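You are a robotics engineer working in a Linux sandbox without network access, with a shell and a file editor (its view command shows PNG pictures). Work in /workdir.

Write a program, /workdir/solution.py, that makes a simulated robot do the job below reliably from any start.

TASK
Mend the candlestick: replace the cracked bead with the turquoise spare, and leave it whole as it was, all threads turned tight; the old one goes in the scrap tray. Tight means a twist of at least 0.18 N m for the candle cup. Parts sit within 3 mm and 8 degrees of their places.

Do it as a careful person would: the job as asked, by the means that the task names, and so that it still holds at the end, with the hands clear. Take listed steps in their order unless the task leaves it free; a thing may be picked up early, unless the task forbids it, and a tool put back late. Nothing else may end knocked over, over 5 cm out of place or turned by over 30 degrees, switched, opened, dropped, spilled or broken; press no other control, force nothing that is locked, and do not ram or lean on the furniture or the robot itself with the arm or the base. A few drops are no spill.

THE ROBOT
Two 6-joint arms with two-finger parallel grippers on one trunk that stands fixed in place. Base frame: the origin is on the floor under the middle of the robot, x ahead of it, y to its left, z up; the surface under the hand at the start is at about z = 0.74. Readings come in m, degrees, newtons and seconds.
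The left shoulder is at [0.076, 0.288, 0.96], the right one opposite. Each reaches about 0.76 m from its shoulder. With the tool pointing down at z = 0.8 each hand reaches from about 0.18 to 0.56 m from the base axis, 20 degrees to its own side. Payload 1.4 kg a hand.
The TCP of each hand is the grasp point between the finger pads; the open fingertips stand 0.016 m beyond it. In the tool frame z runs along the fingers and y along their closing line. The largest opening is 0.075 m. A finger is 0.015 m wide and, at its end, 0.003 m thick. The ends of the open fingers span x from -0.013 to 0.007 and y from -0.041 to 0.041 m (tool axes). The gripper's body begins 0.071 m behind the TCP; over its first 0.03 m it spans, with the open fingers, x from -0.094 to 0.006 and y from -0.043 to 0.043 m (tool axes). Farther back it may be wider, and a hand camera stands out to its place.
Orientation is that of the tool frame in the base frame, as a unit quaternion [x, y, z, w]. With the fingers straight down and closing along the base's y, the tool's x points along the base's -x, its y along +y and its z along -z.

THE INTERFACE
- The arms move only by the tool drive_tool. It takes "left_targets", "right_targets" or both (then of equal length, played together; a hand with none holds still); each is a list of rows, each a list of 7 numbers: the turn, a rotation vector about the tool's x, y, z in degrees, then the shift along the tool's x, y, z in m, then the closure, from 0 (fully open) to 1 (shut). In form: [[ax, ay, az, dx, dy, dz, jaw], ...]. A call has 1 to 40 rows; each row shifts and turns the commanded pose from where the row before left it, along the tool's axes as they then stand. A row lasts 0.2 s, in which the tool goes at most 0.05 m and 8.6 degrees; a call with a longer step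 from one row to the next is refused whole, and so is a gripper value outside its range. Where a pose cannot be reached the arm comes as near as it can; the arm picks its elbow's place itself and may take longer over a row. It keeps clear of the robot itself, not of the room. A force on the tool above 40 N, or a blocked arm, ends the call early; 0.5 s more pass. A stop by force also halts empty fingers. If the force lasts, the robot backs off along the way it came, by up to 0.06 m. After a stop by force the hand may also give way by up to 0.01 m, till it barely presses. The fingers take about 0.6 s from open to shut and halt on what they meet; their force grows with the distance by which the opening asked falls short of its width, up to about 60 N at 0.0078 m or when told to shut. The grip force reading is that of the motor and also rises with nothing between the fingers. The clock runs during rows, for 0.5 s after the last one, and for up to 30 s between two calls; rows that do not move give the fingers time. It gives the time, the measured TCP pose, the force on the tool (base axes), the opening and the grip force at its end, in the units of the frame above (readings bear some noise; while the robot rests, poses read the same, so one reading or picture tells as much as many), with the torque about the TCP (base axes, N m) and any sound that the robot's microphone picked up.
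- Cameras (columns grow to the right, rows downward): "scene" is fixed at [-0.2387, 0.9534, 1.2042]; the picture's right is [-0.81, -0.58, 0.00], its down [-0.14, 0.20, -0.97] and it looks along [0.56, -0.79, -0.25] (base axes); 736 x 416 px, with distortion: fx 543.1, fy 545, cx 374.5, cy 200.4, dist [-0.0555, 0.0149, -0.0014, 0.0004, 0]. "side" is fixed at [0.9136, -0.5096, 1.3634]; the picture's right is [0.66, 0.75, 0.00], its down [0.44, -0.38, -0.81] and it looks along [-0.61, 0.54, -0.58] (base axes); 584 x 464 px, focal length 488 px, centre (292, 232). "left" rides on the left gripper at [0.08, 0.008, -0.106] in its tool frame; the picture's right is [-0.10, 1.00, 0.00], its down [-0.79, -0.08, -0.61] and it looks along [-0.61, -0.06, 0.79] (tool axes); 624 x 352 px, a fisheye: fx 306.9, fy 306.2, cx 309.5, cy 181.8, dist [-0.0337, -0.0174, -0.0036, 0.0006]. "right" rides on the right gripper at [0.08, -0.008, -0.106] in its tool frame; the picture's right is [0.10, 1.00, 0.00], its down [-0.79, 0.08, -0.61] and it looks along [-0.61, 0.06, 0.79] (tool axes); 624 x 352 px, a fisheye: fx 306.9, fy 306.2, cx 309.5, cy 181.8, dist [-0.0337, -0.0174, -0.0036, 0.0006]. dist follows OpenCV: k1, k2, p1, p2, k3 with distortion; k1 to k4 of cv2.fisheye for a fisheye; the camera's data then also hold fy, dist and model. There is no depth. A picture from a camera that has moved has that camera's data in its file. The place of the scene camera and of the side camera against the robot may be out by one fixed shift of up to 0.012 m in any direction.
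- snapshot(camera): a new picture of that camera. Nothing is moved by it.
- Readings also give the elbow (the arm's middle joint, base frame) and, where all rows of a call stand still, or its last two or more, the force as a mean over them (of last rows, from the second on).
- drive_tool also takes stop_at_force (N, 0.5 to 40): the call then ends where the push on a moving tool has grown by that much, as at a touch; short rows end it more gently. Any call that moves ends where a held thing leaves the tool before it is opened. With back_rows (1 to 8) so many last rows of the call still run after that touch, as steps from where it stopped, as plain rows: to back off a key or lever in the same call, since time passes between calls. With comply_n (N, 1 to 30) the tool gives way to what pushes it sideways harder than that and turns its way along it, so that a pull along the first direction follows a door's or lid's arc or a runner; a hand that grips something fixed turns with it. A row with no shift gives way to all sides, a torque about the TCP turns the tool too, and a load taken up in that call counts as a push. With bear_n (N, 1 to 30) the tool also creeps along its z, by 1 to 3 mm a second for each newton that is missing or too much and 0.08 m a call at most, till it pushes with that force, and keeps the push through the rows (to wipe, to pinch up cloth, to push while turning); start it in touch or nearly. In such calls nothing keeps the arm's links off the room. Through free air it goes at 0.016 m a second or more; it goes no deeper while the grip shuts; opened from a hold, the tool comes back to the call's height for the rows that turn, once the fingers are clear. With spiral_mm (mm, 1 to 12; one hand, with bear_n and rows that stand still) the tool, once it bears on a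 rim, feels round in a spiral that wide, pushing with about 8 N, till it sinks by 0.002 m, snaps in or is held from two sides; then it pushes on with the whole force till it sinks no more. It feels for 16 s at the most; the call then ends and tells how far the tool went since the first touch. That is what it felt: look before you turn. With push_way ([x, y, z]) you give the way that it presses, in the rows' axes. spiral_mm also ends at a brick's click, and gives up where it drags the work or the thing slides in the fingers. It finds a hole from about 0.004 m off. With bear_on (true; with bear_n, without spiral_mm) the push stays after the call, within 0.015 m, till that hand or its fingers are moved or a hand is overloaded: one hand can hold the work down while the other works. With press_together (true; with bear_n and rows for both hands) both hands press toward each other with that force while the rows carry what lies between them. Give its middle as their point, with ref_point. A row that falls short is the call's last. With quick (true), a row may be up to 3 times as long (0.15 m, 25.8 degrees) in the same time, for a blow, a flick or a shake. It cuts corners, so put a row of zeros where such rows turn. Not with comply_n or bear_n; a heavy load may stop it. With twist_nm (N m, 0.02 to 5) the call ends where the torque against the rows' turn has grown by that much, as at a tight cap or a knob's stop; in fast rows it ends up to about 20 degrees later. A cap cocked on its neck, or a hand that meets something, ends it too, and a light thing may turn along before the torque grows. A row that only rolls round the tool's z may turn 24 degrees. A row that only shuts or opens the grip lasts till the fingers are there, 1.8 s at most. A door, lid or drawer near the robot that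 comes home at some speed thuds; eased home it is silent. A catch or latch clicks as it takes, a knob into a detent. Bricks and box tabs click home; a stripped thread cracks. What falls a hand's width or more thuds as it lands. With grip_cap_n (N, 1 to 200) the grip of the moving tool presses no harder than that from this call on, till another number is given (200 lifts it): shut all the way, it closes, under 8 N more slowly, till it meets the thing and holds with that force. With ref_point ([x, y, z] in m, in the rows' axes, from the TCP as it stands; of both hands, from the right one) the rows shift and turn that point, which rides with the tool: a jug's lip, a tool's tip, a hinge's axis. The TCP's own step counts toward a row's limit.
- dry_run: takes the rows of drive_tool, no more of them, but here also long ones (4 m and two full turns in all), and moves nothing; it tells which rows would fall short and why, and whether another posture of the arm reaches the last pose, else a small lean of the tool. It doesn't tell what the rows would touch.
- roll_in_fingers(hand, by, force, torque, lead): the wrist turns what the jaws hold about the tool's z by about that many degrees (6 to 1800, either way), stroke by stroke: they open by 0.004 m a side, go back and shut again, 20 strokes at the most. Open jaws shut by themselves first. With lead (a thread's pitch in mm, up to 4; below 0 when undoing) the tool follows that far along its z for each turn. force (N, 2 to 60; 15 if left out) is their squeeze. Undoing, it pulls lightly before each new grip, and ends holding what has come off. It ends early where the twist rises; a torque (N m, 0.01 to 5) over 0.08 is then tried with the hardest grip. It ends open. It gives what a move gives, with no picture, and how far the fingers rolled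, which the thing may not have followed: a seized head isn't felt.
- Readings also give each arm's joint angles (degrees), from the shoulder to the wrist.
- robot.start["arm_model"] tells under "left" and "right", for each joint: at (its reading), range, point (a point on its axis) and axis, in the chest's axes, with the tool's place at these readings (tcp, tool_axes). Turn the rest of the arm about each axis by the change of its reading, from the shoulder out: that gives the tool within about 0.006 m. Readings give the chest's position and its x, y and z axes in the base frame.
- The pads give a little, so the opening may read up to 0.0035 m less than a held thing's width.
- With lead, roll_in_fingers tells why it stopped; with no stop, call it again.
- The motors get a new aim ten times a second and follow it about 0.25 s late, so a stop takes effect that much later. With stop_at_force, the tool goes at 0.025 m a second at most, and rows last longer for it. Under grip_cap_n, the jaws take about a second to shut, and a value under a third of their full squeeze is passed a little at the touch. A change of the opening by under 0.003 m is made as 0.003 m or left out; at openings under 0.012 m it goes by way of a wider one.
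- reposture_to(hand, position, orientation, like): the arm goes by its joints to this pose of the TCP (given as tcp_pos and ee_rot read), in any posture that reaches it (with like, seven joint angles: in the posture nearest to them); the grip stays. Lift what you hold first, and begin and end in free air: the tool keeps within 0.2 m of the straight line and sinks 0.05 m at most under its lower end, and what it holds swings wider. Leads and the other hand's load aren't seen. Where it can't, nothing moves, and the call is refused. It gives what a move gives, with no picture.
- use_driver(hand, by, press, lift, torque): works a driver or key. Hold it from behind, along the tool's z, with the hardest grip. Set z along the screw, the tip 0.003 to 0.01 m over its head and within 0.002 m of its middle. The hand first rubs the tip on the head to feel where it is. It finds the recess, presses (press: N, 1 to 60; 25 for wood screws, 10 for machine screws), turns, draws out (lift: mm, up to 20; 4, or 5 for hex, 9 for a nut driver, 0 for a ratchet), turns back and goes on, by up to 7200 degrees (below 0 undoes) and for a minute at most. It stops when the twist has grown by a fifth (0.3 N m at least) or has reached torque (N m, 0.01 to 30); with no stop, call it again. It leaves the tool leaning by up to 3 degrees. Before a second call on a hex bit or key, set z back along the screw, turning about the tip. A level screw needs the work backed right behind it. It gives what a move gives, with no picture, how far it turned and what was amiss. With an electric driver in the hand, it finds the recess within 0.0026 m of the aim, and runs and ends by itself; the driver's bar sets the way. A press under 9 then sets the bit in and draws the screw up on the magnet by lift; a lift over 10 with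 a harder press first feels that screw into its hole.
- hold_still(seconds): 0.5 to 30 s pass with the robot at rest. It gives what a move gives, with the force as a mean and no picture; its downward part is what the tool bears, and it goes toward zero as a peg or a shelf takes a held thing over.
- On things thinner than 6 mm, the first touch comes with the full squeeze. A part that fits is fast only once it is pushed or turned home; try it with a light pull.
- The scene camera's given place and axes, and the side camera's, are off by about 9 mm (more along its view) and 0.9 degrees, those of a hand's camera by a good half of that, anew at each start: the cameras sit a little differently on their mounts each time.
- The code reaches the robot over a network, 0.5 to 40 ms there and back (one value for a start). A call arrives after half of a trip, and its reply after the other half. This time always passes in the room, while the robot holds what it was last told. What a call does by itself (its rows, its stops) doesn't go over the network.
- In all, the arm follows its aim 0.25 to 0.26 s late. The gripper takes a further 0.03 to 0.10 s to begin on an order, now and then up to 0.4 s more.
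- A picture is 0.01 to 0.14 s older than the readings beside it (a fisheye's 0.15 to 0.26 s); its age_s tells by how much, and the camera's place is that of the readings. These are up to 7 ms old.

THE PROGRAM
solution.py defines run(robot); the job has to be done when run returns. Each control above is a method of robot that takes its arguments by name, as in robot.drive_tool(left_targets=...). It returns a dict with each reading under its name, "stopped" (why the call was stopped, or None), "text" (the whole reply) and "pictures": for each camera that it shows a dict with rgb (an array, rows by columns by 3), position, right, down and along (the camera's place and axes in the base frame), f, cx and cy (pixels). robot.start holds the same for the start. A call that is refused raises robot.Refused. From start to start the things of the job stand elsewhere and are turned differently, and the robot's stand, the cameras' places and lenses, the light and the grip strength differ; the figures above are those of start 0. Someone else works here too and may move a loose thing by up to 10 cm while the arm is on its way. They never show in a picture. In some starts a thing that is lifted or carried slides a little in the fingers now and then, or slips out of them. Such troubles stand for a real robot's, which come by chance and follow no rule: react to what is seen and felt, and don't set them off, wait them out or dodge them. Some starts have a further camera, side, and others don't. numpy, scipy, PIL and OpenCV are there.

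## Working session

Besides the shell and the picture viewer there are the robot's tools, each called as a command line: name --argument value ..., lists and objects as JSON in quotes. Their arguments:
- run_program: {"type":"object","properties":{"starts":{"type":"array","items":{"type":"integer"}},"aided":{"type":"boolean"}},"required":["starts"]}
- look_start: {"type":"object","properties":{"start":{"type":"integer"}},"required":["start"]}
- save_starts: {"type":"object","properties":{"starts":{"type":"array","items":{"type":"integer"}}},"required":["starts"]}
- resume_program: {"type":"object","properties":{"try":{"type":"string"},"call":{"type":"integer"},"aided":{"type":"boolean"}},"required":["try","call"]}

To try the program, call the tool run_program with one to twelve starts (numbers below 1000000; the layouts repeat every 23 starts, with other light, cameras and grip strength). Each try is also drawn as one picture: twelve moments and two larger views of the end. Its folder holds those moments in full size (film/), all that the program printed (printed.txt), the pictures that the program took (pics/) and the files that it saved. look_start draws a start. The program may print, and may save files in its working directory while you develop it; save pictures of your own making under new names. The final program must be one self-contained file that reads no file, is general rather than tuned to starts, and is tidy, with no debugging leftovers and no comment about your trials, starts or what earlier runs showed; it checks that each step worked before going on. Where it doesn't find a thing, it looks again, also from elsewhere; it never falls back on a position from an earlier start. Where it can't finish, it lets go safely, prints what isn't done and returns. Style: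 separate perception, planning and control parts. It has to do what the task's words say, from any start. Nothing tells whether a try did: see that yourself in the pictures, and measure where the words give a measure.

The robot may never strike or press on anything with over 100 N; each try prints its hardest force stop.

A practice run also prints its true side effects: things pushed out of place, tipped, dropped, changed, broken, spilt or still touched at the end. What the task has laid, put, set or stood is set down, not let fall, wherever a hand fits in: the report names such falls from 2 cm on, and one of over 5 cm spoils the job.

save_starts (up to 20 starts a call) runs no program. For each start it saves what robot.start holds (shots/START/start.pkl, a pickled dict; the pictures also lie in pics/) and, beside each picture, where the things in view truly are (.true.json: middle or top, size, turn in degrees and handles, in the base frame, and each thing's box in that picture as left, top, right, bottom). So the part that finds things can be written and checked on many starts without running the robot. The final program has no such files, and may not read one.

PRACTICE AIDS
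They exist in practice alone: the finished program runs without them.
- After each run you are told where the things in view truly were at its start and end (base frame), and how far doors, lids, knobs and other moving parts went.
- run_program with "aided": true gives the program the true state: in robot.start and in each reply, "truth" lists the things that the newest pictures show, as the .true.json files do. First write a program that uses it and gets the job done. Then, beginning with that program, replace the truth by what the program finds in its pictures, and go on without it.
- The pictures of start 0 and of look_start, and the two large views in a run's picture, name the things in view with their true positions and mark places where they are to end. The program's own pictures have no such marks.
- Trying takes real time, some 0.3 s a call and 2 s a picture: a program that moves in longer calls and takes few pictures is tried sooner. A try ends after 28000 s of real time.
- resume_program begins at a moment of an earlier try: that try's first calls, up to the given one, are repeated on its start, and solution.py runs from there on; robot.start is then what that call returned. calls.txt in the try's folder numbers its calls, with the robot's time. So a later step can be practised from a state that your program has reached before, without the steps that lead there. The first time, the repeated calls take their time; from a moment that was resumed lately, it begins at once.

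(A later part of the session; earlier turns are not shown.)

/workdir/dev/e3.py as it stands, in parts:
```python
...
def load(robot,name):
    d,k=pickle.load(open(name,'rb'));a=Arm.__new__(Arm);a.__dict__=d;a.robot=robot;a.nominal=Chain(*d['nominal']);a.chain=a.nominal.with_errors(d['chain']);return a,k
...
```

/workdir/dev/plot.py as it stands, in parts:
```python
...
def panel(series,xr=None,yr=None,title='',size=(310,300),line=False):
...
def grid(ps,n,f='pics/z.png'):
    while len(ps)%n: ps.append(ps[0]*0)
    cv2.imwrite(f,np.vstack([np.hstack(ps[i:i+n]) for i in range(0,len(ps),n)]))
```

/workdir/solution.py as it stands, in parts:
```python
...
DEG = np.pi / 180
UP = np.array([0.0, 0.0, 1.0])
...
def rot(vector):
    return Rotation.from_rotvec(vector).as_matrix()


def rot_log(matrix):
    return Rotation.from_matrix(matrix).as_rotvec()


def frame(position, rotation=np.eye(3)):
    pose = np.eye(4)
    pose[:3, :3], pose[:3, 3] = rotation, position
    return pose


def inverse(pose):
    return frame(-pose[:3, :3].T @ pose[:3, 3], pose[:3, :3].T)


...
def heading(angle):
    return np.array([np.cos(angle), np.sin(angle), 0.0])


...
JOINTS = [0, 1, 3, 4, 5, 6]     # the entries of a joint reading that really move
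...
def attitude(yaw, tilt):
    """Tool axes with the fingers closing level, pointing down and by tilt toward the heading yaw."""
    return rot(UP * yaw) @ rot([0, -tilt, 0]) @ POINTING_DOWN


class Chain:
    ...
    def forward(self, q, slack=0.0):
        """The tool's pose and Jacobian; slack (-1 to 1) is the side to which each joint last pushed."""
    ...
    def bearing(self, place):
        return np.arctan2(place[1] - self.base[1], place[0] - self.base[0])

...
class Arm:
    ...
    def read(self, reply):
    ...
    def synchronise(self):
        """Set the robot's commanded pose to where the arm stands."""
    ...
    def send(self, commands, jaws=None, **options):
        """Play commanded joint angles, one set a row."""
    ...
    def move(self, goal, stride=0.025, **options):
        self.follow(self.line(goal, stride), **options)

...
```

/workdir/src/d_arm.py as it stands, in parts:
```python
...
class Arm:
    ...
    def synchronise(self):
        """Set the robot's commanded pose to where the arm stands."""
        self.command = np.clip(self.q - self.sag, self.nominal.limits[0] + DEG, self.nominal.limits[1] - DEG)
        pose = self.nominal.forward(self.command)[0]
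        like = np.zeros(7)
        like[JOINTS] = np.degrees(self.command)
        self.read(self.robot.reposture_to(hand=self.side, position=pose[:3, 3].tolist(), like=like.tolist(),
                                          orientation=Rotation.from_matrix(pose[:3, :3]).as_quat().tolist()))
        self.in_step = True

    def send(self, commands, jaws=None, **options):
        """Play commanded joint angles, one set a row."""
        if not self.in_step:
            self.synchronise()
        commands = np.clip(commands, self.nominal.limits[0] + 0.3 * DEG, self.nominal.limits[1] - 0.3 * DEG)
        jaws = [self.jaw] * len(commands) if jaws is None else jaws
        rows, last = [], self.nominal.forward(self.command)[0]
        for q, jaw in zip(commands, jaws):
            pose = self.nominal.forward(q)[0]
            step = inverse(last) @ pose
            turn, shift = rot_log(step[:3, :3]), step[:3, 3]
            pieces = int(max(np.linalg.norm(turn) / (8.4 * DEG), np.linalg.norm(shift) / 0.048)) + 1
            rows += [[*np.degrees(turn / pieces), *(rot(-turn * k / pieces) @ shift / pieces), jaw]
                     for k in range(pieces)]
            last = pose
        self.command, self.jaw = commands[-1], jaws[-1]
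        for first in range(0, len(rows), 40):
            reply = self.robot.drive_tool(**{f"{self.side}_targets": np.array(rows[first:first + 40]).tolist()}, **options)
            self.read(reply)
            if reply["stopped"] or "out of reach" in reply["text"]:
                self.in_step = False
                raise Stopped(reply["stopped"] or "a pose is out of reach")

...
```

resume_program --try "009_start10" --call 390

```text
start 10: the program ran to its end; ended at 822 s after 131 calls; force stops 0; side effects: none; picture: runs/012_start10/film.png
truly, at the start (base frame, m): candlestick foot middle [0.474, -0.112, 0.814], turned 50.0 degrees; brass spacer middle [0.474, -0.112, 0.78], turned 50.0 degrees; lapis globe middle [0.474, -0.112, 0.804], turned 50.0 degrees; turquoise spare middle [0.382, -0.258, 0.759], turned 95.0 degrees; howlite rondelle middle [0.474, -0.112, 0.86], turned 50.0 degrees; drip pan middle [0.474, -0.112, 0.873], turned 50.0 degrees; candle cup middle [0.474, -0.112, 0.896], turned 50.0 degrees; cracked bead middle [0.474, -0.112, 0.838], turned 50.0 degrees; scrap tray top [0.391, 0.233, 0.744], turned -81.0 degrees; scrap tray middle [0.391, 0.233, 0.755], turned -81.0 degrees; malachite spare middle [0.388, -0.321, 0.756], turned 95.0 degrees; spares dish middle [0.388, -0.317, 0.746], turned -85.0 degrees; amethyst spare middle [0.394, -0.381, 0.756], turned 95.0 degrees; polishing cloth middle [0.53, 0.5, 0.758], its own corners [[0.582, 0.576, 0.741], [0.531, 0.583, 0.748], [0.507, 0.406, 0.741], [0.613, 0.486, 0.753]], 29% lying open
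truly, at the end (base frame, m): candlestick foot middle [0.473, -0.114, 0.814], turned 53.0 degrees; brass spacer middle [0.473, -0.114, 0.78], turned 54.0 degrees; lapis globe middle [0.473, -0.114, 0.804], turned 54.0 degrees; turquoise spare middle [0.382, -0.258, 0.759], turned 95.0 degrees; howlite rondelle middle [0.3, -0.183, 0.747], turned 57.0 degrees; drip pan middle [0.341, -0.025, 0.746], turned 75.0 degrees; candle cup middle [0.311, -0.105, 0.757], turned 27.0 degrees; cracked bead middle [0.394, 0.038, 0.755], turned 76.0 degrees; scrap tray top [0.391, 0.233, 0.744], turned -81.0 degrees; malachite spare middle [0.388, -0.321, 0.756], turned 95.0 degrees; spares dish middle [0.388, -0.317, 0.746], turned -85.0 degrees; amethyst spare middle [0.394, -0.381, 0.756], turned 95.0 degrees; scrap tray middle [0.391, 0.233, 0.755], turned -81.0 degrees; candlestick leaflet middle [0.693, -0.095, 0.873], turned -96.0 degrees; polishing cloth middle [0.53, 0.5, 0.758], its own corners [[0.582, 0.576, 0.741], [0.531, 0.583, 0.748], [0.507, 0.406, 0.741], [0.613, 0.486, 0.753]], 29% lying open
```

```bash
cd /workdir; cat dev/plot.py | head -30; python3 - <<'EOF'
import pickle,numpy as np,sys
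sys.path.insert(0,'dev');from plot import *
D=pickle.load(open('runs/012_start10/d.pkl','rb'));P=[]
for j,sl in((3,slice(0,90)),(4,slice(0,90)),(1,slice(90,130))):
    i,qb,q,c,qa=[np.array([d[k] for d in D[sl]]) for k in range(5)];qb,q,c,qa=[np.degrees(a[:,j]) for a in(qb,q,c,qa)]
    P.append(panel([((q-qb)[i%3==k],(qa-qb)[i%3==k]) for k in range(3)],(-1,1) if j==1 else(-.5,.5),(-1,1) if j==1 else(-.6,.6),f'j{j} moved vs want'))
    P.append(panel([((qa-qa.mean())[i%3==k],(c-qa)[i%3==k]) for k in range(3)],(-1.5,1.5),(-1.3,1.3),f'j{j} c-q vs q'))
    P.append(panel([((qa-qb)[i%3==k],(c-qa)[i%3==k]) for k in range(3)],(-1,1),(-1.3,1.3),f'j{j} c-q vs moved'))
grid(P,3)
print(np.round(np.degrees(np.std([d[4]-d[1] for d in D[:90]],0)),3),np.round(np.degrees(np.std([d[4]-d[1] for d in D[90:]],0)),3))
EOF
```

```text
import cv2,numpy as np
def panel(series,xr=None,yr=None,title='',size=(310,300),line=False):
    w,h=size;im=np.full((h,w,3),255,np.uint8)
    X=np.concatenate([s[0] for s in series]);Y=np.concatenate([s[1] for s in series])
    xr=xr or (X.min(),X.max()+1e-9);yr=yr or (Y.min(),Y.max()+1e-9)
    fx=lambda x:int(30+(x-xr[0])/(xr[1]-xr[0])*(w-40));fy=lambda y:int(h-20-(y-yr[0])/(yr[1]-yr[0])*(h-40))
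    for r,ax in((xr,0),(yr,1)):
        s=10**np.floor(np.log10((r[1]-r[0])/2));s*=5 if (r[1]-r[0])/s>15 else 2 if (r[1]-r[0])/s>8 else 1
        for t in np.arange(np.ceil(r[0]/s)*s,r[1]+1e-9,s):
            c=(150,)*3 if abs(t)<1e-9 else (225,)*3
            if ax==0: cv2.line(im,(fx(t),20),(fx(t),h-20),c);cv2.putText(im,'%g'%round(t,4),(fx(t)-10,h-6),0,.33,(0,0,0))
            else: cv2.line(im,(30,fy(t)),(w-10,fy(t)),c);cv2.putText(im,'%g'%round(t,4),(1,fy(t)+3),0,.33,(0,0,0))
    C=[(0,0,220),(0,160,0),(220,0,0),(0,160,220),(200,0,200),(150,150,0),(0,0,0)]
    for k,(x,y) in enumerate(series):
        p=[(fx(a),fy(np.clip(b,*yr))) for a,b in zip(x,y)]
        for u in p: cv2.circle(im,u,2 if len(p)<400 else 1,C[k%7],-1)
        if line: cv2.polylines(im,[np.array(p)],False,C[k%7])
    cv2.putText(im,title,(35,13),0,.45,(0,0,0));return im
def grid(ps,n,f='pics/z.png'):
    while len(ps)%n: ps.append(ps[0]*0)
    cv2.imwrite(f,np.vstack([np.hstack(ps[i:i+n]) for i in range(0,len(ps),n)]))
[0.06  0.048 0.306 0.347 0.227 0.037] [0.087 0.314 0.177 0.122 0.064 0.049]
```

View /workdir/pics/z.png

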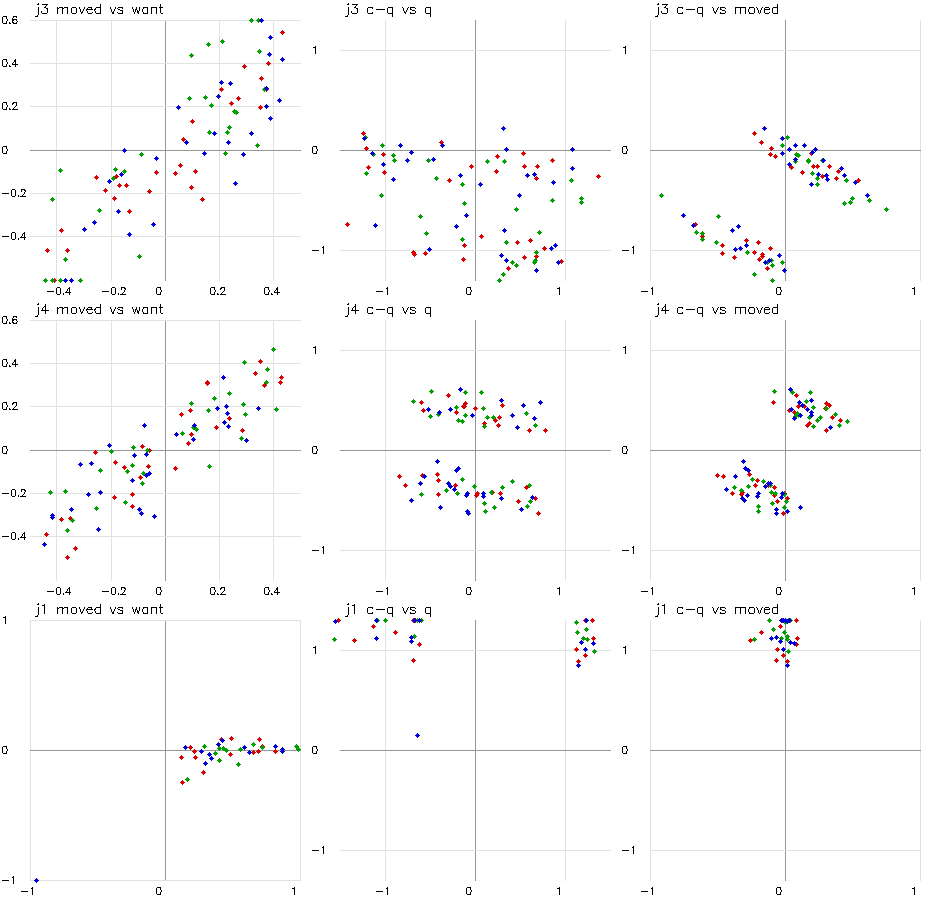

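```bash
cd /workdir; python3 - <<'EOF'
import pickle,numpy as np
np.set_printoptions(precision=2,suppress=True,linewidth=200)
for r in('005','006','007','008','009','011'):
    d,k=pickle.load(open(f'runs/{r}_start10/a.pkl','rb'));print(r,np.degrees(d['band']),np.degrees(d['sag']),np.degrees(d['q']))
D=pickle.load(open('runs/012_start10/d.pkl','rb'))
for d in D[:12]+D[84:104]: print(d[0],np.degrees(d[2]-d[1]),np.degrees(d[3]-d[1]),np.degrees(d[4]-d[1]),np.degrees(d[4]-D[0][1]))
EOF
```

```text
005 [0.26 1.02 0.45 0.37 0.43 0.37] [ 0.01  0.09  0.32 -0.07  0.05  0.02] [25.67 36.28 60.5  66.71 90.1   1.4 ]
006 [0.28 1.06 0.25 0.32 0.44 0.42] [ 0.03 -0.1   0.32  0.05  0.03 -0.03] [ 26.03  40.09  66.6   61.72  82.99 -37.97]
007 [0.19 1.07 0.24 0.13 0.45 0.45] [-0.07 -0.1   0.31  0.17 -0.04 -0.07] [ 25.52  39.18  66.61  63.91  79.   -53.41]
008 [0.24 1.1  0.23 0.1  0.38 0.38] [-0.01 -0.07  0.19  0.29  0.03  0.  ] [ 25.48  39.12  66.01  64.51  79.   -53.49]
009 [0.14 0.85 0.2  0.46 0.4  0.33] [ 0.04  0.01 -0.14  0.61 -0.01  0.04] [46.27 44.27 51.9  66.83 89.59  0.38]
011 [0.22 1.27 0.48 0.28 0.44 0.41] [ 0.06  0.14 -0.16  0.81  0.03  0.1 ] [24.61 36.79 68.89 57.01 89.09  0.21]
0 [ 0.    0.    0.    0.24 -0.09  0.  ] [-0.04 -0.08  0.21  0.05 -0.48 -0.04] [ 0.01 -0.02 -0.    0.21 -0.12  0.01] [ 0.01 -0.02 -0.    0.21 -0.12  0.01]
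1 [0.   0.   0.   0.16 0.38 0.  ] [-0.04 -0.08  0.21 -0.04  0.72 -0.04] [-0.02  0.04 -0.4   0.49  0.31 -0.03] [-0.02  0.02 -0.41  0.7   0.19 -0.02]
2 [ 0.    0.    0.   -0.26  0.35  0.  ] [-0.04 -0.08  0.21 -1.32  0.69 -0.04] [ 0.11 -0.09 -0.3  -0.33  0.19  0.02] [ 0.09 -0.06 -0.71  0.37  0.38  0.01]
3 [ 0.    0.    0.   -0.17  0.16  0.  ] [-0.04 -0.08  0.21 -1.23  0.5  -0.04] [ 0.03 -0.02  0.02 -0.16  0.31 -0.01] [ 0.12 -0.09 -0.69  0.2   0.69 -0.  ]
4 [ 0.    0.    0.   -0.09 -0.12  0.  ] [-0.04 -0.08  0.21 -1.15 -0.5  -0.04] [-0.01  0.06 -0.13 -0.02  0.01 -0.01] [ 0.11 -0.02 -0.82  0.18  0.7  -0.01]
5 [ 0.    0.    0.   -0.35  0.23  0.  ] [-0.04 -0.08  0.21 -1.41  0.58 -0.04] [-0.09 -0.01  0.02 -0.75  0.11  0.03] [ 0.02 -0.03 -0.8  -0.57  0.81  0.02]
6 [ 0.    0.    0.   -0.43 -0.26  0.  ] [-0.04 -0.08  0.21 -1.49 -0.64 -0.04] [-0.09  0.03 -0.04 -0.46 -0.01  0.01] [-0.07 -0.   -0.84 -1.03  0.8   0.03]
7 [ 0.    0.    0.    0.1  -0.08  0.  ] [-0.04 -0.08  0.21 -0.1  -0.47 -0.04] [-0.04 -0.07 -0.56  0.44 -0.11 -0.02] [-0.11 -0.08 -1.4  -0.6   0.69  0.01]
8 [ 0.    0.    0.    0.36 -0.42  0.  ] [-0.04 -0.08  0.21  0.16 -0.8  -0.04] [ 0.07  0.02 -0.57  0.61 -0.31  0.  ] [-0.05 -0.06 -1.97  0.02  0.38  0.01]
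9 [ 0.    0.    0.   -0.25 -0.06  0.  ] [-0.04 -0.08  0.21 -1.31 -0.44 -0.04] [-0.02 -0.02 -0.34 -0.13 -0.    0.04] [-0.06 -0.08 -2.31 -0.11  0.37  0.05]
10 [ 0.    0.    0.   -0.39 -0.14  0.  ] [-0.04 -0.08  0.21 -1.45 -0.53 -0.04] [-0.   -0.   -0.49 -0.1  -0.1  -0.05] [-0.06 -0.08 -2.8  -0.2   0.27  0.  ]
11 [ 0.    0.    0.    0.24 -0.35  0.  ] [-0.04 -0.08  0.21  0.05 -0.73 -0.04] [-0.11 -0.03 -0.31  0.31 -0.28 -0.03] [-0.17 -0.11 -3.11  0.1  -0.   -0.03]
84 [0.   0.   0.   0.11 0.24 0.  ] [-0.04 -0.08  0.21 -0.08  0.58 -0.04] [-0.11 -0.1   0.52 -0.1   0.15  0.01] [-1.71 -1.29  6.51 -1.68 -0.03 -0.36]
85 [ 0.    0.    0.    0.23 -0.12  0.  ] [-0.04 -0.08  0.21  0.03 -0.51 -0.04] [ 0.04 -0.03  0.35  0.08 -0.07 -0.08] [-1.67 -1.31  6.87 -1.6  -0.11 -0.44]
86 [ 0.    0.    0.    0.15 -0.25  0.  ] [-0.04 -0.08  0.21 -0.05 -0.63 -0.04] [-0.11 -0.12  1.04 -0.02 -0.37  0.02] [-1.78 -1.43  7.91 -1.62 -0.47 -0.41]
87 [ 0.    0.    0.    0.1  -0.19  0.  ] [-0.04 -0.08  0.21 -0.09 -0.57 -0.04] [-0.03 -0.16  0.51  0.13 -0.22 -0.  ] [-1.82 -1.6   8.42 -1.49 -0.69 -0.41]
88 [0.   0.   0.   0.24 0.38 0.  ] [-0.04 -0.08  0.21  0.04  0.73 -0.04] [0.01 0.01 0.49 0.1  0.37 0.  ] [-1.8  -1.59  8.91 -1.38 -0.32 -0.41]
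89 [ 0.    0.    0.    0.38 -0.42  0.  ] [-0.04 -0.08  0.21  0.18 -0.8  -0.04] [ 0.   -0.11  0.28  0.2  -0.3  -0.03] [-1.8  -1.7   9.19 -1.18 -0.62 -0.44]
90 [0.   0.19 0.   0.   0.   0.  ] [-0.04  0.9   0.21 -0.63 -0.02 -0.04] [-0.03  0.02  0.43 -0.22 -0.06 -0.01] [-1.83 -1.68  9.62 -1.4  -0.68 -0.46]
91 [0.   0.46 0.   0.   0.   0.  ] [-0.04  1.17  0.21 -0.63 -0.02 -0.04] [-0.   -0.    1.09 -0.5   0.05  0.05] [-1.83 -1.69 10.71 -1.91 -0.63 -0.4 ]
92 [0.  0.4 0.  0.  0.  0. ] [-0.04  1.12  0.21 -0.63 -0.02 -0.04] [-0.02  0.04  1.15 -0.51 -0.   -0.01] [-1.85 -1.64 11.86 -2.42 -0.63 -0.41]
93 [0.   0.23 0.   0.   0.   0.  ] [-0.04  0.94  0.21 -0.63 -0.02 -0.04] [ 0.07 -0.06  0.72 -0.38  0.01 -0.02] [-1.78 -1.7  12.58 -2.8  -0.63 -0.43]
94 [0.   0.56 0.   0.   0.   0.  ] [-0.04  1.27  0.21 -0.63 -0.02 -0.04] [-0.06  0.    1.21 -0.29 -0.08  0.03] [-1.84 -1.7  13.79 -3.09 -0.71 -0.4 ]
95 [0.   0.15 0.   0.   0.   0.  ] [-0.04  0.87  0.21 -0.63 -0.02 -0.04] [-0.04  0.02  0.8  -0.22  0.05 -0.02] [-1.88 -1.68 14.59 -3.3  -0.65 -0.42]
96 [0.  0.7 0.  0.  0.  0. ] [-0.04  1.42  0.21 -0.63 -0.02 -0.04] [ 0.05  0.08  0.8  -0.22 -0.06  0.03] [-1.83 -1.59 15.4  -3.52 -0.71 -0.38]
97 [0.   0.38 0.   0.   0.   0.  ] [-0.04  1.09  0.21 -0.63 -0.02 -0.04] [-0.04 -0.02  0.69 -0.16  0.01 -0.02] [-1.87 -1.62 16.09 -3.69 -0.7  -0.4 ]
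98 [0.   0.82 0.   0.   0.   0.  ] [-0.04  1.53  0.21 -0.63 -0.02 -0.04] [ 0.01  0.03  0.92 -0.11 -0.02  0.01] [-1.85 -1.59 17.01 -3.8  -0.72 -0.39]
99 [0.   0.22 0.   0.   0.   0.  ] [-0.04  0.94  0.21 -0.63 -0.02 -0.04] [-0.01 -0.01  0.77 -0.1   0.04 -0.01] [-1.86 -1.6  17.78 -3.9  -0.69 -0.4 ]
100 [0.  0.4 0.  0.  0.  0. ] [-0.04  1.12  0.21 -0.63 -0.02 -0.04] [ 0.1   0.02  1.03 -0.19  0.09 -0.01] [-1.76 -1.58 18.8  -4.09 -0.6  -0.41]
101 [0.   0.27 0.   0.   0.   0.  ] [-0.04  0.99  0.21 -0.63 -0.02 -0.04] [ 0.03 -0.01  0.78 -0.13 -0.01  0.02] [-1.73 -1.6  19.59 -4.22 -0.61 -0.38]
102 [0.   0.49 0.   0.   0.   0.  ] [-0.04  1.21  0.21 -0.63 -0.02 -0.04] [-0.13  0.09  0.79 -0.2  -0.12 -0.07] [-1.86 -1.5  20.38 -4.42 -0.73 -0.45]
103 [0.  0.4 0.  0.  0.  0. ] [-0.04  1.12  0.21 -0.63 -0.02 -0.04] [-0.01 -0.08  0.92 -0.17  0.01 -0.05] [-1.87 -1.59 21.3  -4.6  -0.72 -0.5 ]
```

```bash
cd /workdir; cat > dev/e4.py <<'EOF'
def run(robot):
    arm,k=load(robot,'/workdir/runs/009_start10/a.pkl');foot=k['foot'];b=arm.chain.bearing(foot);rng=np.random.default_rng(1)
    arm.move(frame(foot+UP*.24,attitude(b,14*DEG)));arm.sag*=0;arm.synchronise();c0=arm.command.copy()
    def rep(s): print(s,np.degrees(arm.q-c0))
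    def probe(s):
        o=[]
        for g in(1,-1):
            arm.send([c0+g*2*DEG*np.array([1,-1,-1,1,1,1])]*3+[c0]*3);o.append(arm.q-c0)
        print(s,'mid',np.degrees(o[0]+o[1])/2,'half',np.degrees(o[0]-o[1])/2)
    for i in range(3): probe('p')
    for i in range(6):
        r=robot.drive_tool(right_targets=[[0,0,0,0,0,0,arm.jaw]]*2);arm.read(r);print(r['right_tcp_pos'],r['right_joint angles'],r['right_ee_rot'])
    print(r['text'],[k for k in r])
    probe('still')
    for i in range(20): arm.send([c0+np.array([0,0,0,1,0,0])*DEG*g for g in(.8,-.8,.8,-.8,0)])
    probe('j3')
    for i in range(20): arm.send([c0+np.array([0,0,0,0,1,0])*DEG*g for g in(.8,-.8,.8,-.8,0)])
    probe('j4')
    for i in range(20): arm.send([c0+np.array([0,1,0,0,0,0])*DEG*g for g in(.8,-.8,.8,-.8,0)])
    probe('j1')
    for i in range(20): arm.send([c0+np.array([0,0,0,1,0,0])*DEG*g for g in(.1,.2,.3,.4,.5,.6,0)])
    probe('small')
EOF
cat src/*.py dev/e3.py dev/e4.py > solution.py
```

```text
(no output)
```

resume_program --try "009_start10" --call 390

```text
start 10: the program ran to its end; ended at 728 s after 104 calls; force stops 0; side effects: none; picture: runs/013_start10/film.png
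truly, at the start (base frame, m): candlestick foot middle [0.474, -0.112, 0.814], turned 50.0 degrees; brass spacer middle [0.474, -0.112, 0.78], turned 50.0 degrees; lapis globe middle [0.474, -0.112, 0.804], turned 50.0 degrees; turquoise spare middle [0.382, -0.258, 0.759], turned 95.0 degrees; howlite rondelle middle [0.474, -0.112, 0.86], turned 50.0 degrees; drip pan middle [0.474, -0.112, 0.873], turned 50.0 degrees; candle cup middle [0.474, -0.112, 0.896], turned 50.0 degrees; cracked bead middle [0.474, -0.112, 0.838], turned 50.0 degrees; scrap tray top [0.391, 0.233, 0.744], turned -81.0 degrees; scrap tray middle [0.391, 0.233, 0.755], turned -81.0 degrees; malachite spare middle [0.388, -0.321, 0.756], turned 95.0 degrees; spares dish middle [0.388, -0.317, 0.746], turned -85.0 degrees; amethyst spare middle [0.394, -0.381, 0.756], turned 95.0 degrees; polishing cloth middle [0.53, 0.5, 0.758], its own corners [[0.582, 0.576, 0.741], [0.531, 0.583, 0.748], [0.507, 0.406, 0.741], [0.613, 0.486, 0.753]], 29% lying open
truly, at the end (base frame, m): candlestick foot middle [0.473, -0.114, 0.814], turned 53.0 degrees; brass spacer middle [0.473, -0.114, 0.78], turned 54.0 degrees; lapis globe middle [0.473, -0.114, 0.804], turned 54.0 degrees; turquoise spare middle [0.382, -0.258, 0.759], turned 95.0 degrees; howlite rondelle middle [0.3, -0.183, 0.747], turned 57.0 degrees; drip pan middle [0.341, -0.025, 0.746], turned 75.0 degrees; candle cup middle [0.311, -0.105, 0.757], turned 27.0 degrees; cracked bead middle [0.394, 0.038, 0.755], turned 76.0 degrees; scrap tray top [0.391, 0.233, 0.744], turned -81.0 degrees; candlestick leaflet middle [0.693, -0.095, 0.873], turned -96.0 degrees; scrap tray middle [0.391, 0.233, 0.755], turned -81.0 degrees;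 malachite spare middle [0.388, -0.321, 0.756], turned 95.0 degrees; spares dish middle [0.388, -0.317, 0.746], turned -85.0 degrees; amethyst spare middle [0.394, -0.381, 0.756], turned 95.0 degrees; polishing cloth middle [0.53, 0.5, 0.758], its own corners [[0.582, 0.576, 0.741], [0.531, 0.583, 0.748], [0.507, 0.406, 0.741], [0.613, 0.486, 0.753]], 29% lying open
 -0.16 -0.02] half [ 0.31 -0.71  0.48 -0.31  0.35  0.49]
p mid [ 0.14 -0.34  0.88 -0.37  0.16  0.28] half [ 0.27 -0.85 -0.7   0.46  0.29  0.36]
[0.4747, -0.1106, 0.9741] [24.7, 40.0, 0.0, 51.1, 73.8, 90.4, 0.1] [-0.21, 0.969, 0.025, 0.129]
[0.4747, -0.1105, 0.9742] [24.7, 40.0, 0.0, 51.1, 73.8, 90.4, 0.1] [-0.21, 0.969, 0.025, 0.129]
[0.4747, -0.1105, 0.9743] [24.7, 40.0, 0.0, 51.1, 73.8, 90.4, 0.1] [-0.21, 0.969, 0.025, 0.129]
[0.4747, -0.1105, 0.9744] [24.7, 40.0, 0.0, 51.1, 73.8, 90.4, 0.1] [-0.211, 0.969, 0.025, 0.129]
[0.4747, -0.1104, 0.9745] [24.7, 40.0, 0.0, 51.1, 73.8, 90.4, 0.1] [-0.211, 0.969, 0.025, 0.129]
[0.4747, -0.1104, 0.9746] [24.7, 40.0, 0.0, 51.1, 73.8, 90.4, 0.1] [-0.211, 0.969, 0.025, 0.129]
time_s: 579.6
left_tcp_pos: [0.3082, 0.2966, 1.0327]
left_ee_rot: [0.007, 1.0, -0.007, 0.007]
left_contact_force: [0.3, -0.7, 0.2]
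left_mean force: [-0.01, 0.06, 0.11]
left_wrist_torque: [0.02, 0.02, -0.02]
left_grip_width: 0.0749
left_gripper_force: 0.1
left_joint angles: [0.3, 4.8, 0.0, 87.4, 87.0, 89.2, -0.5]
left_elbow: [0.1021, 0.2999, 1.223]
right_tcp_pos: [0.4747, -0.1104, 0.9746]
right_ee_rot: [-0.211, 0.969, 0.025, 0.129]
right_contact_force: [4.4, 1.7, -0.6]
right_mean force: [3.8, 1.4, 0.19]
right_wrist_torque: [0.01, -0.02, 0.08]
right_grip_width: 0.0556
right_gripper_force: 0.0
right_joint angles: [24.7, 40.0, 0.0, 51.1, 73.8, 90.4, 0.1]
right_elbow: [0.232, -0.221, 1.162]
right joints allow a turn about the tool's z of: [120.0, -120.0]
chest position: [0.0, 0.0, 0.9601]
chest axes: [[1.0, 0.0, 0.0], [0.0, 1.0, 0.0], [0.0, 0.0, 1.0]] ['stopped', 'text', 'time_s', 'left_tcp_pos', 'left_ee_rot', 'left_contact_force', 'left_mean force', 'left_wrist_torque', 'left_grip_width', 'left_gripper_force', 'left_joint angles', 'left_elbow', 'right_tcp_pos', 'right_ee_rot', 'right_contact_force', 'right_mean force', 'right_wrist_torque', 'right_grip_width', 'right_gripper_force', 'right_joint angles', 'right_elbow', "right joints allow a turn about the tool's z of", 'chest position', 'chest axes', 'pictures']
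still mid [ 0.09 -0.53  0.7  -0.26  0.07 -0.08] half [ 0.27 -0.65  0.1  -0.05  0.43  0.3 ]
j3 mid [-0.02 -0.93  2.53 -1.19 -0.18 -0.22] half [ 0.09 -0.94 -0.16 -0.06  0.22  0.09]
j4 mid [ 0.01 -0.83  1.51 -0.05 -0.22 -0.29] half [ 0.24 -0.83 -0.25  0.08  0.41  0.34]
j1 mid [-0.29 -0.31  0.13  0.64 -0.58 -0.79] half [ 0.21 -0.81 -0.23  0.17  0.26  0.39]
small mid [-0.4   0.42 -2.67  2.51 -0.55 -0.63] half [ 0.29 -0.7   0.16  0.06  0.45  0.42]
```

```bash
cd /workdir; cat runs/013_start10/printed.txt
```

```text
p mid [-0.03 -0.12  0.38 -0.21  0.01  0.1 ] half [ 0.17 -0.6  -0.59  0.21  0.24  0.32]
p mid [-0.09 -0.46  1.04 -0.39 -0.16 -0.02] half [ 0.31 -0.71  0.48 -0.31  0.35  0.49]
p mid [ 0.14 -0.34  0.88 -0.37  0.16  0.28] half [ 0.27 -0.85 -0.7   0.46  0.29  0.36]
[0.4747, -0.1106, 0.9741] [24.7, 40.0, 0.0, 51.1, 73.8, 90.4, 0.1] [-0.21, 0.969, 0.025, 0.129]
[0.4747, -0.1105, 0.9742] [24.7, 40.0, 0.0, 51.1, 73.8, 90.4, 0.1] [-0.21, 0.969, 0.025, 0.129]
[0.4747, -0.1105, 0.9743] [24.7, 40.0, 0.0, 51.1, 73.8, 90.4, 0.1] [-0.21, 0.969, 0.025, 0.129]
[0.4747, -0.1105, 0.9744] [24.7, 40.0, 0.0, 51.1, 73.8, 90.4, 0.1] [-0.211, 0.969, 0.025, 0.129]
[0.4747, -0.1104, 0.9745] [24.7, 40.0, 0.0, 51.1, 73.8, 90.4, 0.1] [-0.211, 0.969, 0.025, 0.129]
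[0.4747, -0.1104, 0.9746] [24.7, 40.0, 0.0, 51.1, 73.8, 90.4, 0.1] [-0.211, 0.969, 0.025, 0.129]
time_s: 579.6
left_tcp_pos: [0.3082, 0.2966, 1.0327]
left_ee_rot: [0.007, 1.0, -0.007, 0.007]
left_contact_force: [0.3, -0.7, 0.2]
left_mean force: [-0.01, 0.06, 0.11]
left_wrist_torque: [0.02, 0.02, -0.02]
left_grip_width: 0.0749
left_gripper_force: 0.1
left_joint angles: [0.3, 4.8, 0.0, 87.4, 87.0, 89.2, -0.5]
left_elbow: [0.1021, 0.2999, 1.223]
right_tcp_pos: [0.4747, -0.1104, 0.9746]
right_ee_rot: [-0.211, 0.969, 0.025, 0.129]
right_contact_force: [4.4, 1.7, -0.6]
right_mean force: [3.8, 1.4, 0.19]
right_wrist_torque: [0.01, -0.02, 0.08]
right_grip_width: 0.0556
right_gripper_force: 0.0
right_joint angles: [24.7, 40.0, 0.0, 51.1, 73.8, 90.4, 0.1]
right_elbow: [0.232, -0.221, 1.162]
right joints allow a turn about the tool's z of: [120.0, -120.0]
chest position: [0.0, 0.0, 0.9601]
chest axes: [[1.0, 0.0, 0.0], [0.0, 1.0, 0.0], [0.0, 0.0, 1.0]] ['stopped', 'text', 'time_s', 'left_tcp_pos', 'left_ee_rot', 'left_contact_force', 'left_mean force', 'left_wrist_torque', 'left_grip_width', 'left_gripper_force', 'left_joint angles', 'left_elbow', 'right_tcp_pos', 'right_ee_rot', 'right_contact_force', 'right_mean force', 'right_wrist_torque', 'right_grip_width', 'right_gripper_force', 'right_joint angles', 'right_elbow', "right joints allow a turn about the tool's z of", 'chest position', 'chest axes', 'pictures']
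still mid [ 0.09 -0.53  0.7  -0.26  0.07 -0.08] half [ 0.27 -0.65  0.1  -0.05  0.43  0.3 ]
j3 mid [-0.02 -0.93  2.53 -1.19 -0.18 -0.22] half [ 0.09 -0.94 -0.16 -0.06  0.22  0.09]
j4 mid [ 0.01 -0.83  1.51 -0.05 -0.22 -0.29] half [ 0.24 -0.83 -0.25  0.08  0.41  0.34]
j1 mid [-0.29 -0.31  0.13  0.64 -0.58 -0.79] half [ 0.21 -0.81 -0.23  0.17  0.26  0.39]
small mid [-0.4   0.42 -2.67  2.51 -0.55 -0.63] half [ 0.29 -0.7   0.16  0.06  0.45  0.42]
```

```bash
cd /workdir; cat > dev/e4.py <<'EOF'
def run(robot):
    arm,k=load(robot,'/workdir/runs/009_start10/a.pkl');foot=k['foot'];b=arm.chain.bearing(foot)
    arm.move(frame(foot+UP*.22-heading(b)*.07,attitude(b,14*DEG)));arm.sag*=0;arm.synchronise();c0=arm.command.copy();D={}
    Z=[0,0,0,0,0,0,arm.jaw];R=lambda *v:[*v,arm.jaw];d=.012
    def go(name,rows,n):
        D[name]=[]
        for i in range(n):
            r=robot.drive_tool(right_targets=rows);arm.read(r);D[name].append(np.r_[np.degrees(arm.q-c0),np.array(r['right_tcp_pos'])*1e3,r['right_contact_force'],r['right_wrist_torque']])
    A=[R(0,0,0,d,d,d),Z,R(0,0,0,-d,-d,-d),Z,Z]
    go('shift',A,30)
    go('shift4',A*4,15)
    go('tiny',[R(0,0,0,.0002,0,0),R(0,0,0,-.0002,0,0),Z,Z],20)
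    go('shift again',A,4)
    go('turn',[R(3,3,3,0,0,0),Z,R(-3,-3,-3,0,0,0),Z,Z],25)
    pickle.dump(D,open('d.pkl','wb'))
EOF
cat src/*.py dev/e3.py dev/e4.py > solution.py
```

```text
(no output)
```

resume_program --try "009_start10" --call 390

```text
start 10: the program ran to its end; ended at 748 s after 96 calls; force stops 0; side effects: none; picture: runs/014_start10/film.png
truly, at the start (base frame, m): candlestick foot middle [0.474, -0.112, 0.814], turned 50.0 degrees; brass spacer middle [0.474, -0.112, 0.78], turned 50.0 degrees; lapis globe middle [0.474, -0.112, 0.804], turned 50.0 degrees; turquoise spare middle [0.382, -0.258, 0.759], turned 95.0 degrees; howlite rondelle middle [0.474, -0.112, 0.86], turned 50.0 degrees; drip pan middle [0.474, -0.112, 0.873], turned 50.0 degrees; candle cup middle [0.474, -0.112, 0.896], turned 50.0 degrees; cracked bead middle [0.474, -0.112, 0.838], turned 50.0 degrees; scrap tray top [0.391, 0.233, 0.744], turned -81.0 degrees; scrap tray middle [0.391, 0.233, 0.755], turned -81.0 degrees; malachite spare middle [0.388, -0.321, 0.756], turned 95.0 degrees; spares dish middle [0.388, -0.317, 0.746], turned -85.0 degrees; amethyst spare middle [0.394, -0.381, 0.756], turned 95.0 degrees; polishing cloth middle [0.53, 0.5, 0.758], its own corners [[0.582, 0.576, 0.741], [0.531, 0.583, 0.748], [0.507, 0.406, 0.741], [0.613, 0.486, 0.753]], 29% lying open
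truly, at the end (base frame, m): candlestick foot middle [0.473, -0.114, 0.814], turned 53.0 degrees; brass spacer middle [0.473, -0.114, 0.78], turned 54.0 degrees; lapis globe middle [0.473, -0.114, 0.804], turned 54.0 degrees; turquoise spare middle [0.382, -0.258, 0.759], turned 95.0 degrees; howlite rondelle middle [0.3, -0.183, 0.747], turned 57.0 degrees; drip pan middle [0.341, -0.025, 0.746], turned 75.0 degrees; candle cup middle [0.311, -0.105, 0.757], turned 27.0 degrees; cracked bead middle [0.394, 0.038, 0.755], turned 76.0 degrees; scrap tray top [0.391, 0.233, 0.744], turned -81.0 degrees; malachite spare middle [0.388, -0.321, 0.756], turned 95.0 degrees; spares dish middle [0.388, -0.317, 0.746], turned -85.0 degrees; scrap tray middle [0.391, 0.233, 0.755], turned -81.0 degrees; candlestick leaflet middle [0.693, -0.095, 0.873], turned -96.0 degrees; amethyst spare middle [0.394, -0.381, 0.756], turned 95.0 degrees; polishing cloth middle [0.53, 0.5, 0.758], its own corners [[0.582, 0.576, 0.741], [0.531, 0.583, 0.748], [0.507, 0.406, 0.741], [0.613, 0.486, 0.753]], 29% lying open
```

```bash
cd /workdir; python3 - <<'EOF'
import pickle,numpy as np,sys
sys.path.insert(0,'dev');from plot import *
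D=pickle.load(open('runs/014_start10/d.pkl','rb'));P=[]
A=np.vstack(list(D.values()));n=np.arange(len(A));print([(k,len(v)) for k,v in D.items()])
grid([panel([(n,A[:,j]) for j in js],title=t,size=(900,260),line=True) for t,js in(('j0 j4 j5',(0,4,5)),('j1 j2 j3',(1,2,3)))]+[panel([(n,A[:,j]-A[0,j]) for j in(6,7,8)],title='xyz',size=(900,260),line=True),panel([(n,A[:,j]) for j in(9,10,11)],title='F',size=(900,260),line=True)],1)
EOF
```

```text
[('shift', 30), ('shift4', 15), ('tiny', 20), ('shift again', 4), ('turn', 25)]
```

View /workdir/pics/z.png

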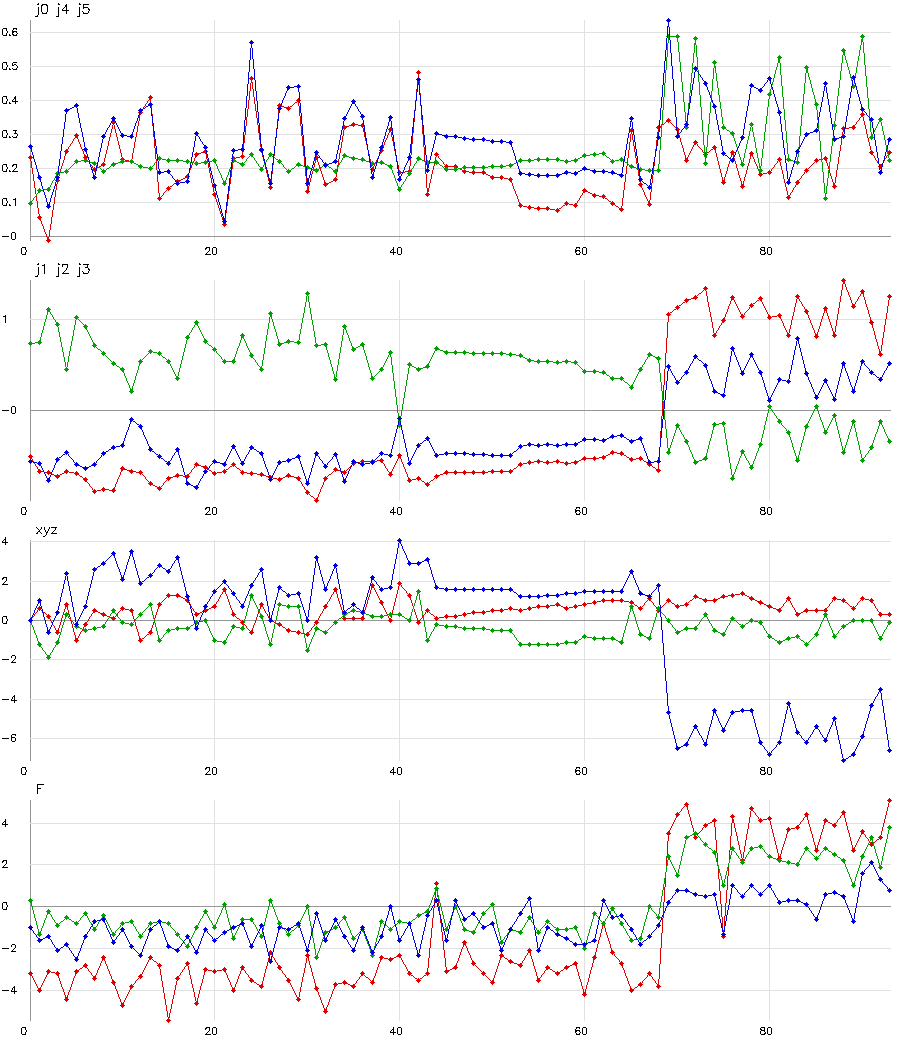

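```bash
cd /workdir; cat > dev/e4.py <<'EOF'
def run(robot):
    arm,k=load(robot,'/workdir/runs/009_start10/a.pkl');foot=k['foot'];b=arm.chain.bearing(foot)
    arm.move(frame(foot+UP*.22-heading(b)*.07,attitude(b,14*DEG)));arm.sag*=0;arm.synchronise();c0=arm.command.copy();D={}
    Z=[0,0,0,0,0,0,arm.jaw];R=lambda *v:[*v,arm.jaw];d=.012
    def rec(name,r): arm.read(r);D.setdefault(name,[]).append(np.r_[np.degrees(arm.q-c0),np.array(r['right_tcp_pos'])*1e3,r['right_contact_force'],r['time_s']])
    def go(name,rows,n):
        for i in range(n): rec(name,robot.drive_tool(right_targets=rows))
    A=[R(0,0,0,d,d,d),Z,R(0,0,0,-d,-d,-d),Z,Z]
    go('base',A,3)
    go('round shift',[R(0,0,0,0,.00034,0)]*30+[R(0,0,0,0,-.0102,0)]+A,6)
    go('round turn',[R(0,0,.134,0,0,0)]*30+[R(0,0,-4.02,0,0,0)]+A,6)
    def rp(q):
        pose=arm.nominal.forward(q)[0];like=np.zeros(7);like[JOINTS]=np.degrees(q)
        return robot.reposture_to(hand='right',position=pose[:3,3].tolist(),like=like.tolist(),orientation=Rotation.from_matrix(pose[:3,:3]).as_quat().tolist())
    for i in range(20):
        rp(c0+DEG*np.array([1,2,2,1,1,1]));rec('rp',rp(c0))
    rp(c0+DEG*np.array([0,0,0,1,1,0]))
    for i in range(16): rec('rp ramp',rp(c0+DEG*np.array([0,0,0,1,1,0])*(1-.1*i)))
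    pickle.dump(D,open('d.pkl','wb'))
EOF
cat src/*.py dev/e3.py dev/e4.py > solution.py
```

```text
(no output)
```

resume_program --try "009_start10" --call 390

```text
start 10: the program ran to its end; ended at 703 s after 74 calls; force stops 0; side effects: none; picture: runs/015_start10/film.png
truly, at the start (base frame, m): candlestick foot middle [0.474, -0.112, 0.814], turned 50.0 degrees; brass spacer middle [0.474, -0.112, 0.78], turned 50.0 degrees; lapis globe middle [0.474, -0.112, 0.804], turned 50.0 degrees; turquoise spare middle [0.382, -0.258, 0.759], turned 95.0 degrees; howlite rondelle middle [0.474, -0.112, 0.86], turned 50.0 degrees; drip pan middle [0.474, -0.112, 0.873], turned 50.0 degrees; candle cup middle [0.474, -0.112, 0.896], turned 50.0 degrees; cracked bead middle [0.474, -0.112, 0.838], turned 50.0 degrees; scrap tray top [0.391, 0.233, 0.744], turned -81.0 degrees; scrap tray middle [0.391, 0.233, 0.755], turned -81.0 degrees; malachite spare middle [0.388, -0.321, 0.756], turned 95.0 degrees; spares dish middle [0.388, -0.317, 0.746], turned -85.0 degrees; amethyst spare middle [0.394, -0.381, 0.756], turned 95.0 degrees; polishing cloth middle [0.53, 0.5, 0.758], its own corners [[0.582, 0.576, 0.741], [0.531, 0.583, 0.748], [0.507, 0.406, 0.741], [0.613, 0.486, 0.753]], 29% lying open
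truly, at the end (base frame, m): candlestick foot middle [0.473, -0.114, 0.814], turned 53.0 degrees; brass spacer middle [0.473, -0.114, 0.78], turned 54.0 degrees; lapis globe middle [0.473, -0.114, 0.804], turned 54.0 degrees; turquoise spare middle [0.382, -0.258, 0.759], turned 95.0 degrees; howlite rondelle middle [0.3, -0.183, 0.747], turned 57.0 degrees; drip pan middle [0.341, -0.025, 0.746], turned 75.0 degrees; candle cup middle [0.311, -0.105, 0.757], turned 27.0 degrees; cracked bead middle [0.394, 0.038, 0.755], turned 76.0 degrees; scrap tray top [0.391, 0.233, 0.744], turned -81.0 degrees; malachite spare middle [0.388, -0.321, 0.756], turned 95.0 degrees; spares dish middle [0.388, -0.317, 0.746], turned -85.0 degrees; scrap tray middle [0.391, 0.233, 0.755], turned -81.0 degrees; candlestick leaflet middle [0.693, -0.095, 0.873], turned -96.0 degrees; amethyst spare middle [0.394, -0.381, 0.756], turned 95.0 degrees; polishing cloth middle [0.53, 0.5, 0.758], its own corners [[0.582, 0.576, 0.741], [0.531, 0.583, 0.748], [0.507, 0.406, 0.741], [0.613, 0.486, 0.753]], 29% lying open
```

```bash
cd /workdir; python3 - <<'EOF'
import pickle,numpy as np,sys
sys.path.insert(0,'dev');from plot import *
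D=pickle.load(open('runs/015_start10/d.pkl','rb'));P=[]
A=np.vstack(list(D.values()));n=np.arange(len(A));print([(k,len(v)) for k,v in D.items()],np.diff(A[:,-1])[-20:])
grid([panel([(n,A[:,j]) for j in js],title=t,size=(900,260),line=True) for t,js in(('j0 j4 j5',(0,4,5)),('j1 j2 j3',(1,2,3)))]+[panel([(n,A[:,j]-A[0,j]) for j in(6,7,8)],title='xyz',size=(900,260),line=True)],1)
EOF
```

```text
[('base', 3), ('round shift', 6), ('round turn', 6), ('rp', 20), ('rp ramp', 16)] [1.5 1.5 1.5 1.5 1.4 0.8 0.7 0.7 0.7 0.7 0.8 0.7 0.7 0.7 0.7 0.8 0.7 0.7
 0.7 0.8]
```

View /workdir/pics/z.png

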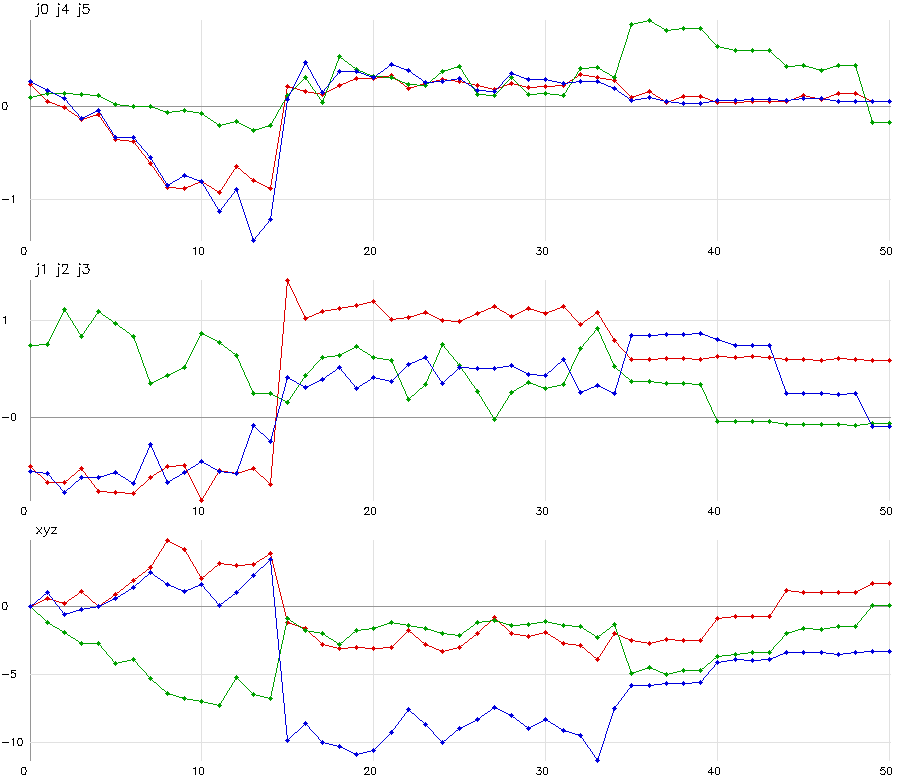

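```bash
cd /workdir
python3 - <<'EOF'
s=open('src/d_arm.py').read()
old=s[s.index("        rows, last = [], self.nominal.forward(self.command)[0]"):s.index("        self.command, self.jaw = commands[-1], jaws[-1]")]
new='''        rows = []
        for q, jaw in zip(commands, jaws):
            pose = self.nominal.forward(q)[0]
            while True:
                step = inverse(self.aim) @ pose
                turn, shift = rot_log(step[:3, :3]) / DEG, step[:3, 3]
                pieces = int(max(np.linalg.norm(turn) / 8.4, np.linalg.norm(shift) / 0.048)) + 1
                turn, shift = np.round(turn / pieces, 2), np.round(shift / pieces, 4)   # as the robot rounds
                rows.append([*turn, *shift, jaw])
                self.aim = self.aim @ frame(shift, rot(turn * DEG))
                if pieces == 1:
                    break
'''
s=s.replace(old,new)
s=s.replace('''        pose = self.nominal.forward(self.command)[0]
        like = np.zeros(7)''','''        self.aim = pose = self.nominal.forward(self.command)[0]
        like = np.zeros(7)''')
open('src/d_arm.py','w').write(s)
EOF
cat > dev/e4.py <<'EOF'
def run(robot):
    arm,k=load(robot,'/workdir/runs/009_start10/a.pkl');foot=k['foot'];b=arm.chain.bearing(foot);rng=np.random.default_rng(1)
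    arm.sag*=0;arm.band=DEG*np.array([.25,.85,.55,.42,.36,.35]);arm.sag[1]=.15*DEG;arm.synchronise()
    arm.move(frame(foot+UP*.20,attitude(b,14*DEG)),learn=False);D=[];q0=arm.q.copy()
    for i in range(130):
        q=arm.q.copy();js=[3,4] if i<90 else [1]
        for j in js: q[j]+=rng.uniform(.03,.45 if j>1 else 1)*DEG*np.sign(rng.normal()-(q[j]-q0[j])/DEG)
        d=np.sign(q-arm.q);c=q+d*arm.band-arm.sag;qb=arm.q;n=(1,3,6)[i%3]
        mid=arm.q+d*arm.band*.7-arm.sag
        arm.send([mid]+[mid+(c-mid)*(s+1)/n for s in range(n)]+[c]*2+[q-arm.sag]*1)
        D.append((i,qb,q,c,arm.q))
        if abs(arm.q-q0).max()>4*DEG: break
    pickle.dump(D,open('d.pkl','wb'))
EOF
cat src/*.py dev/e3.py dev/e4.py > solution.py
```

```text
(no output)
```

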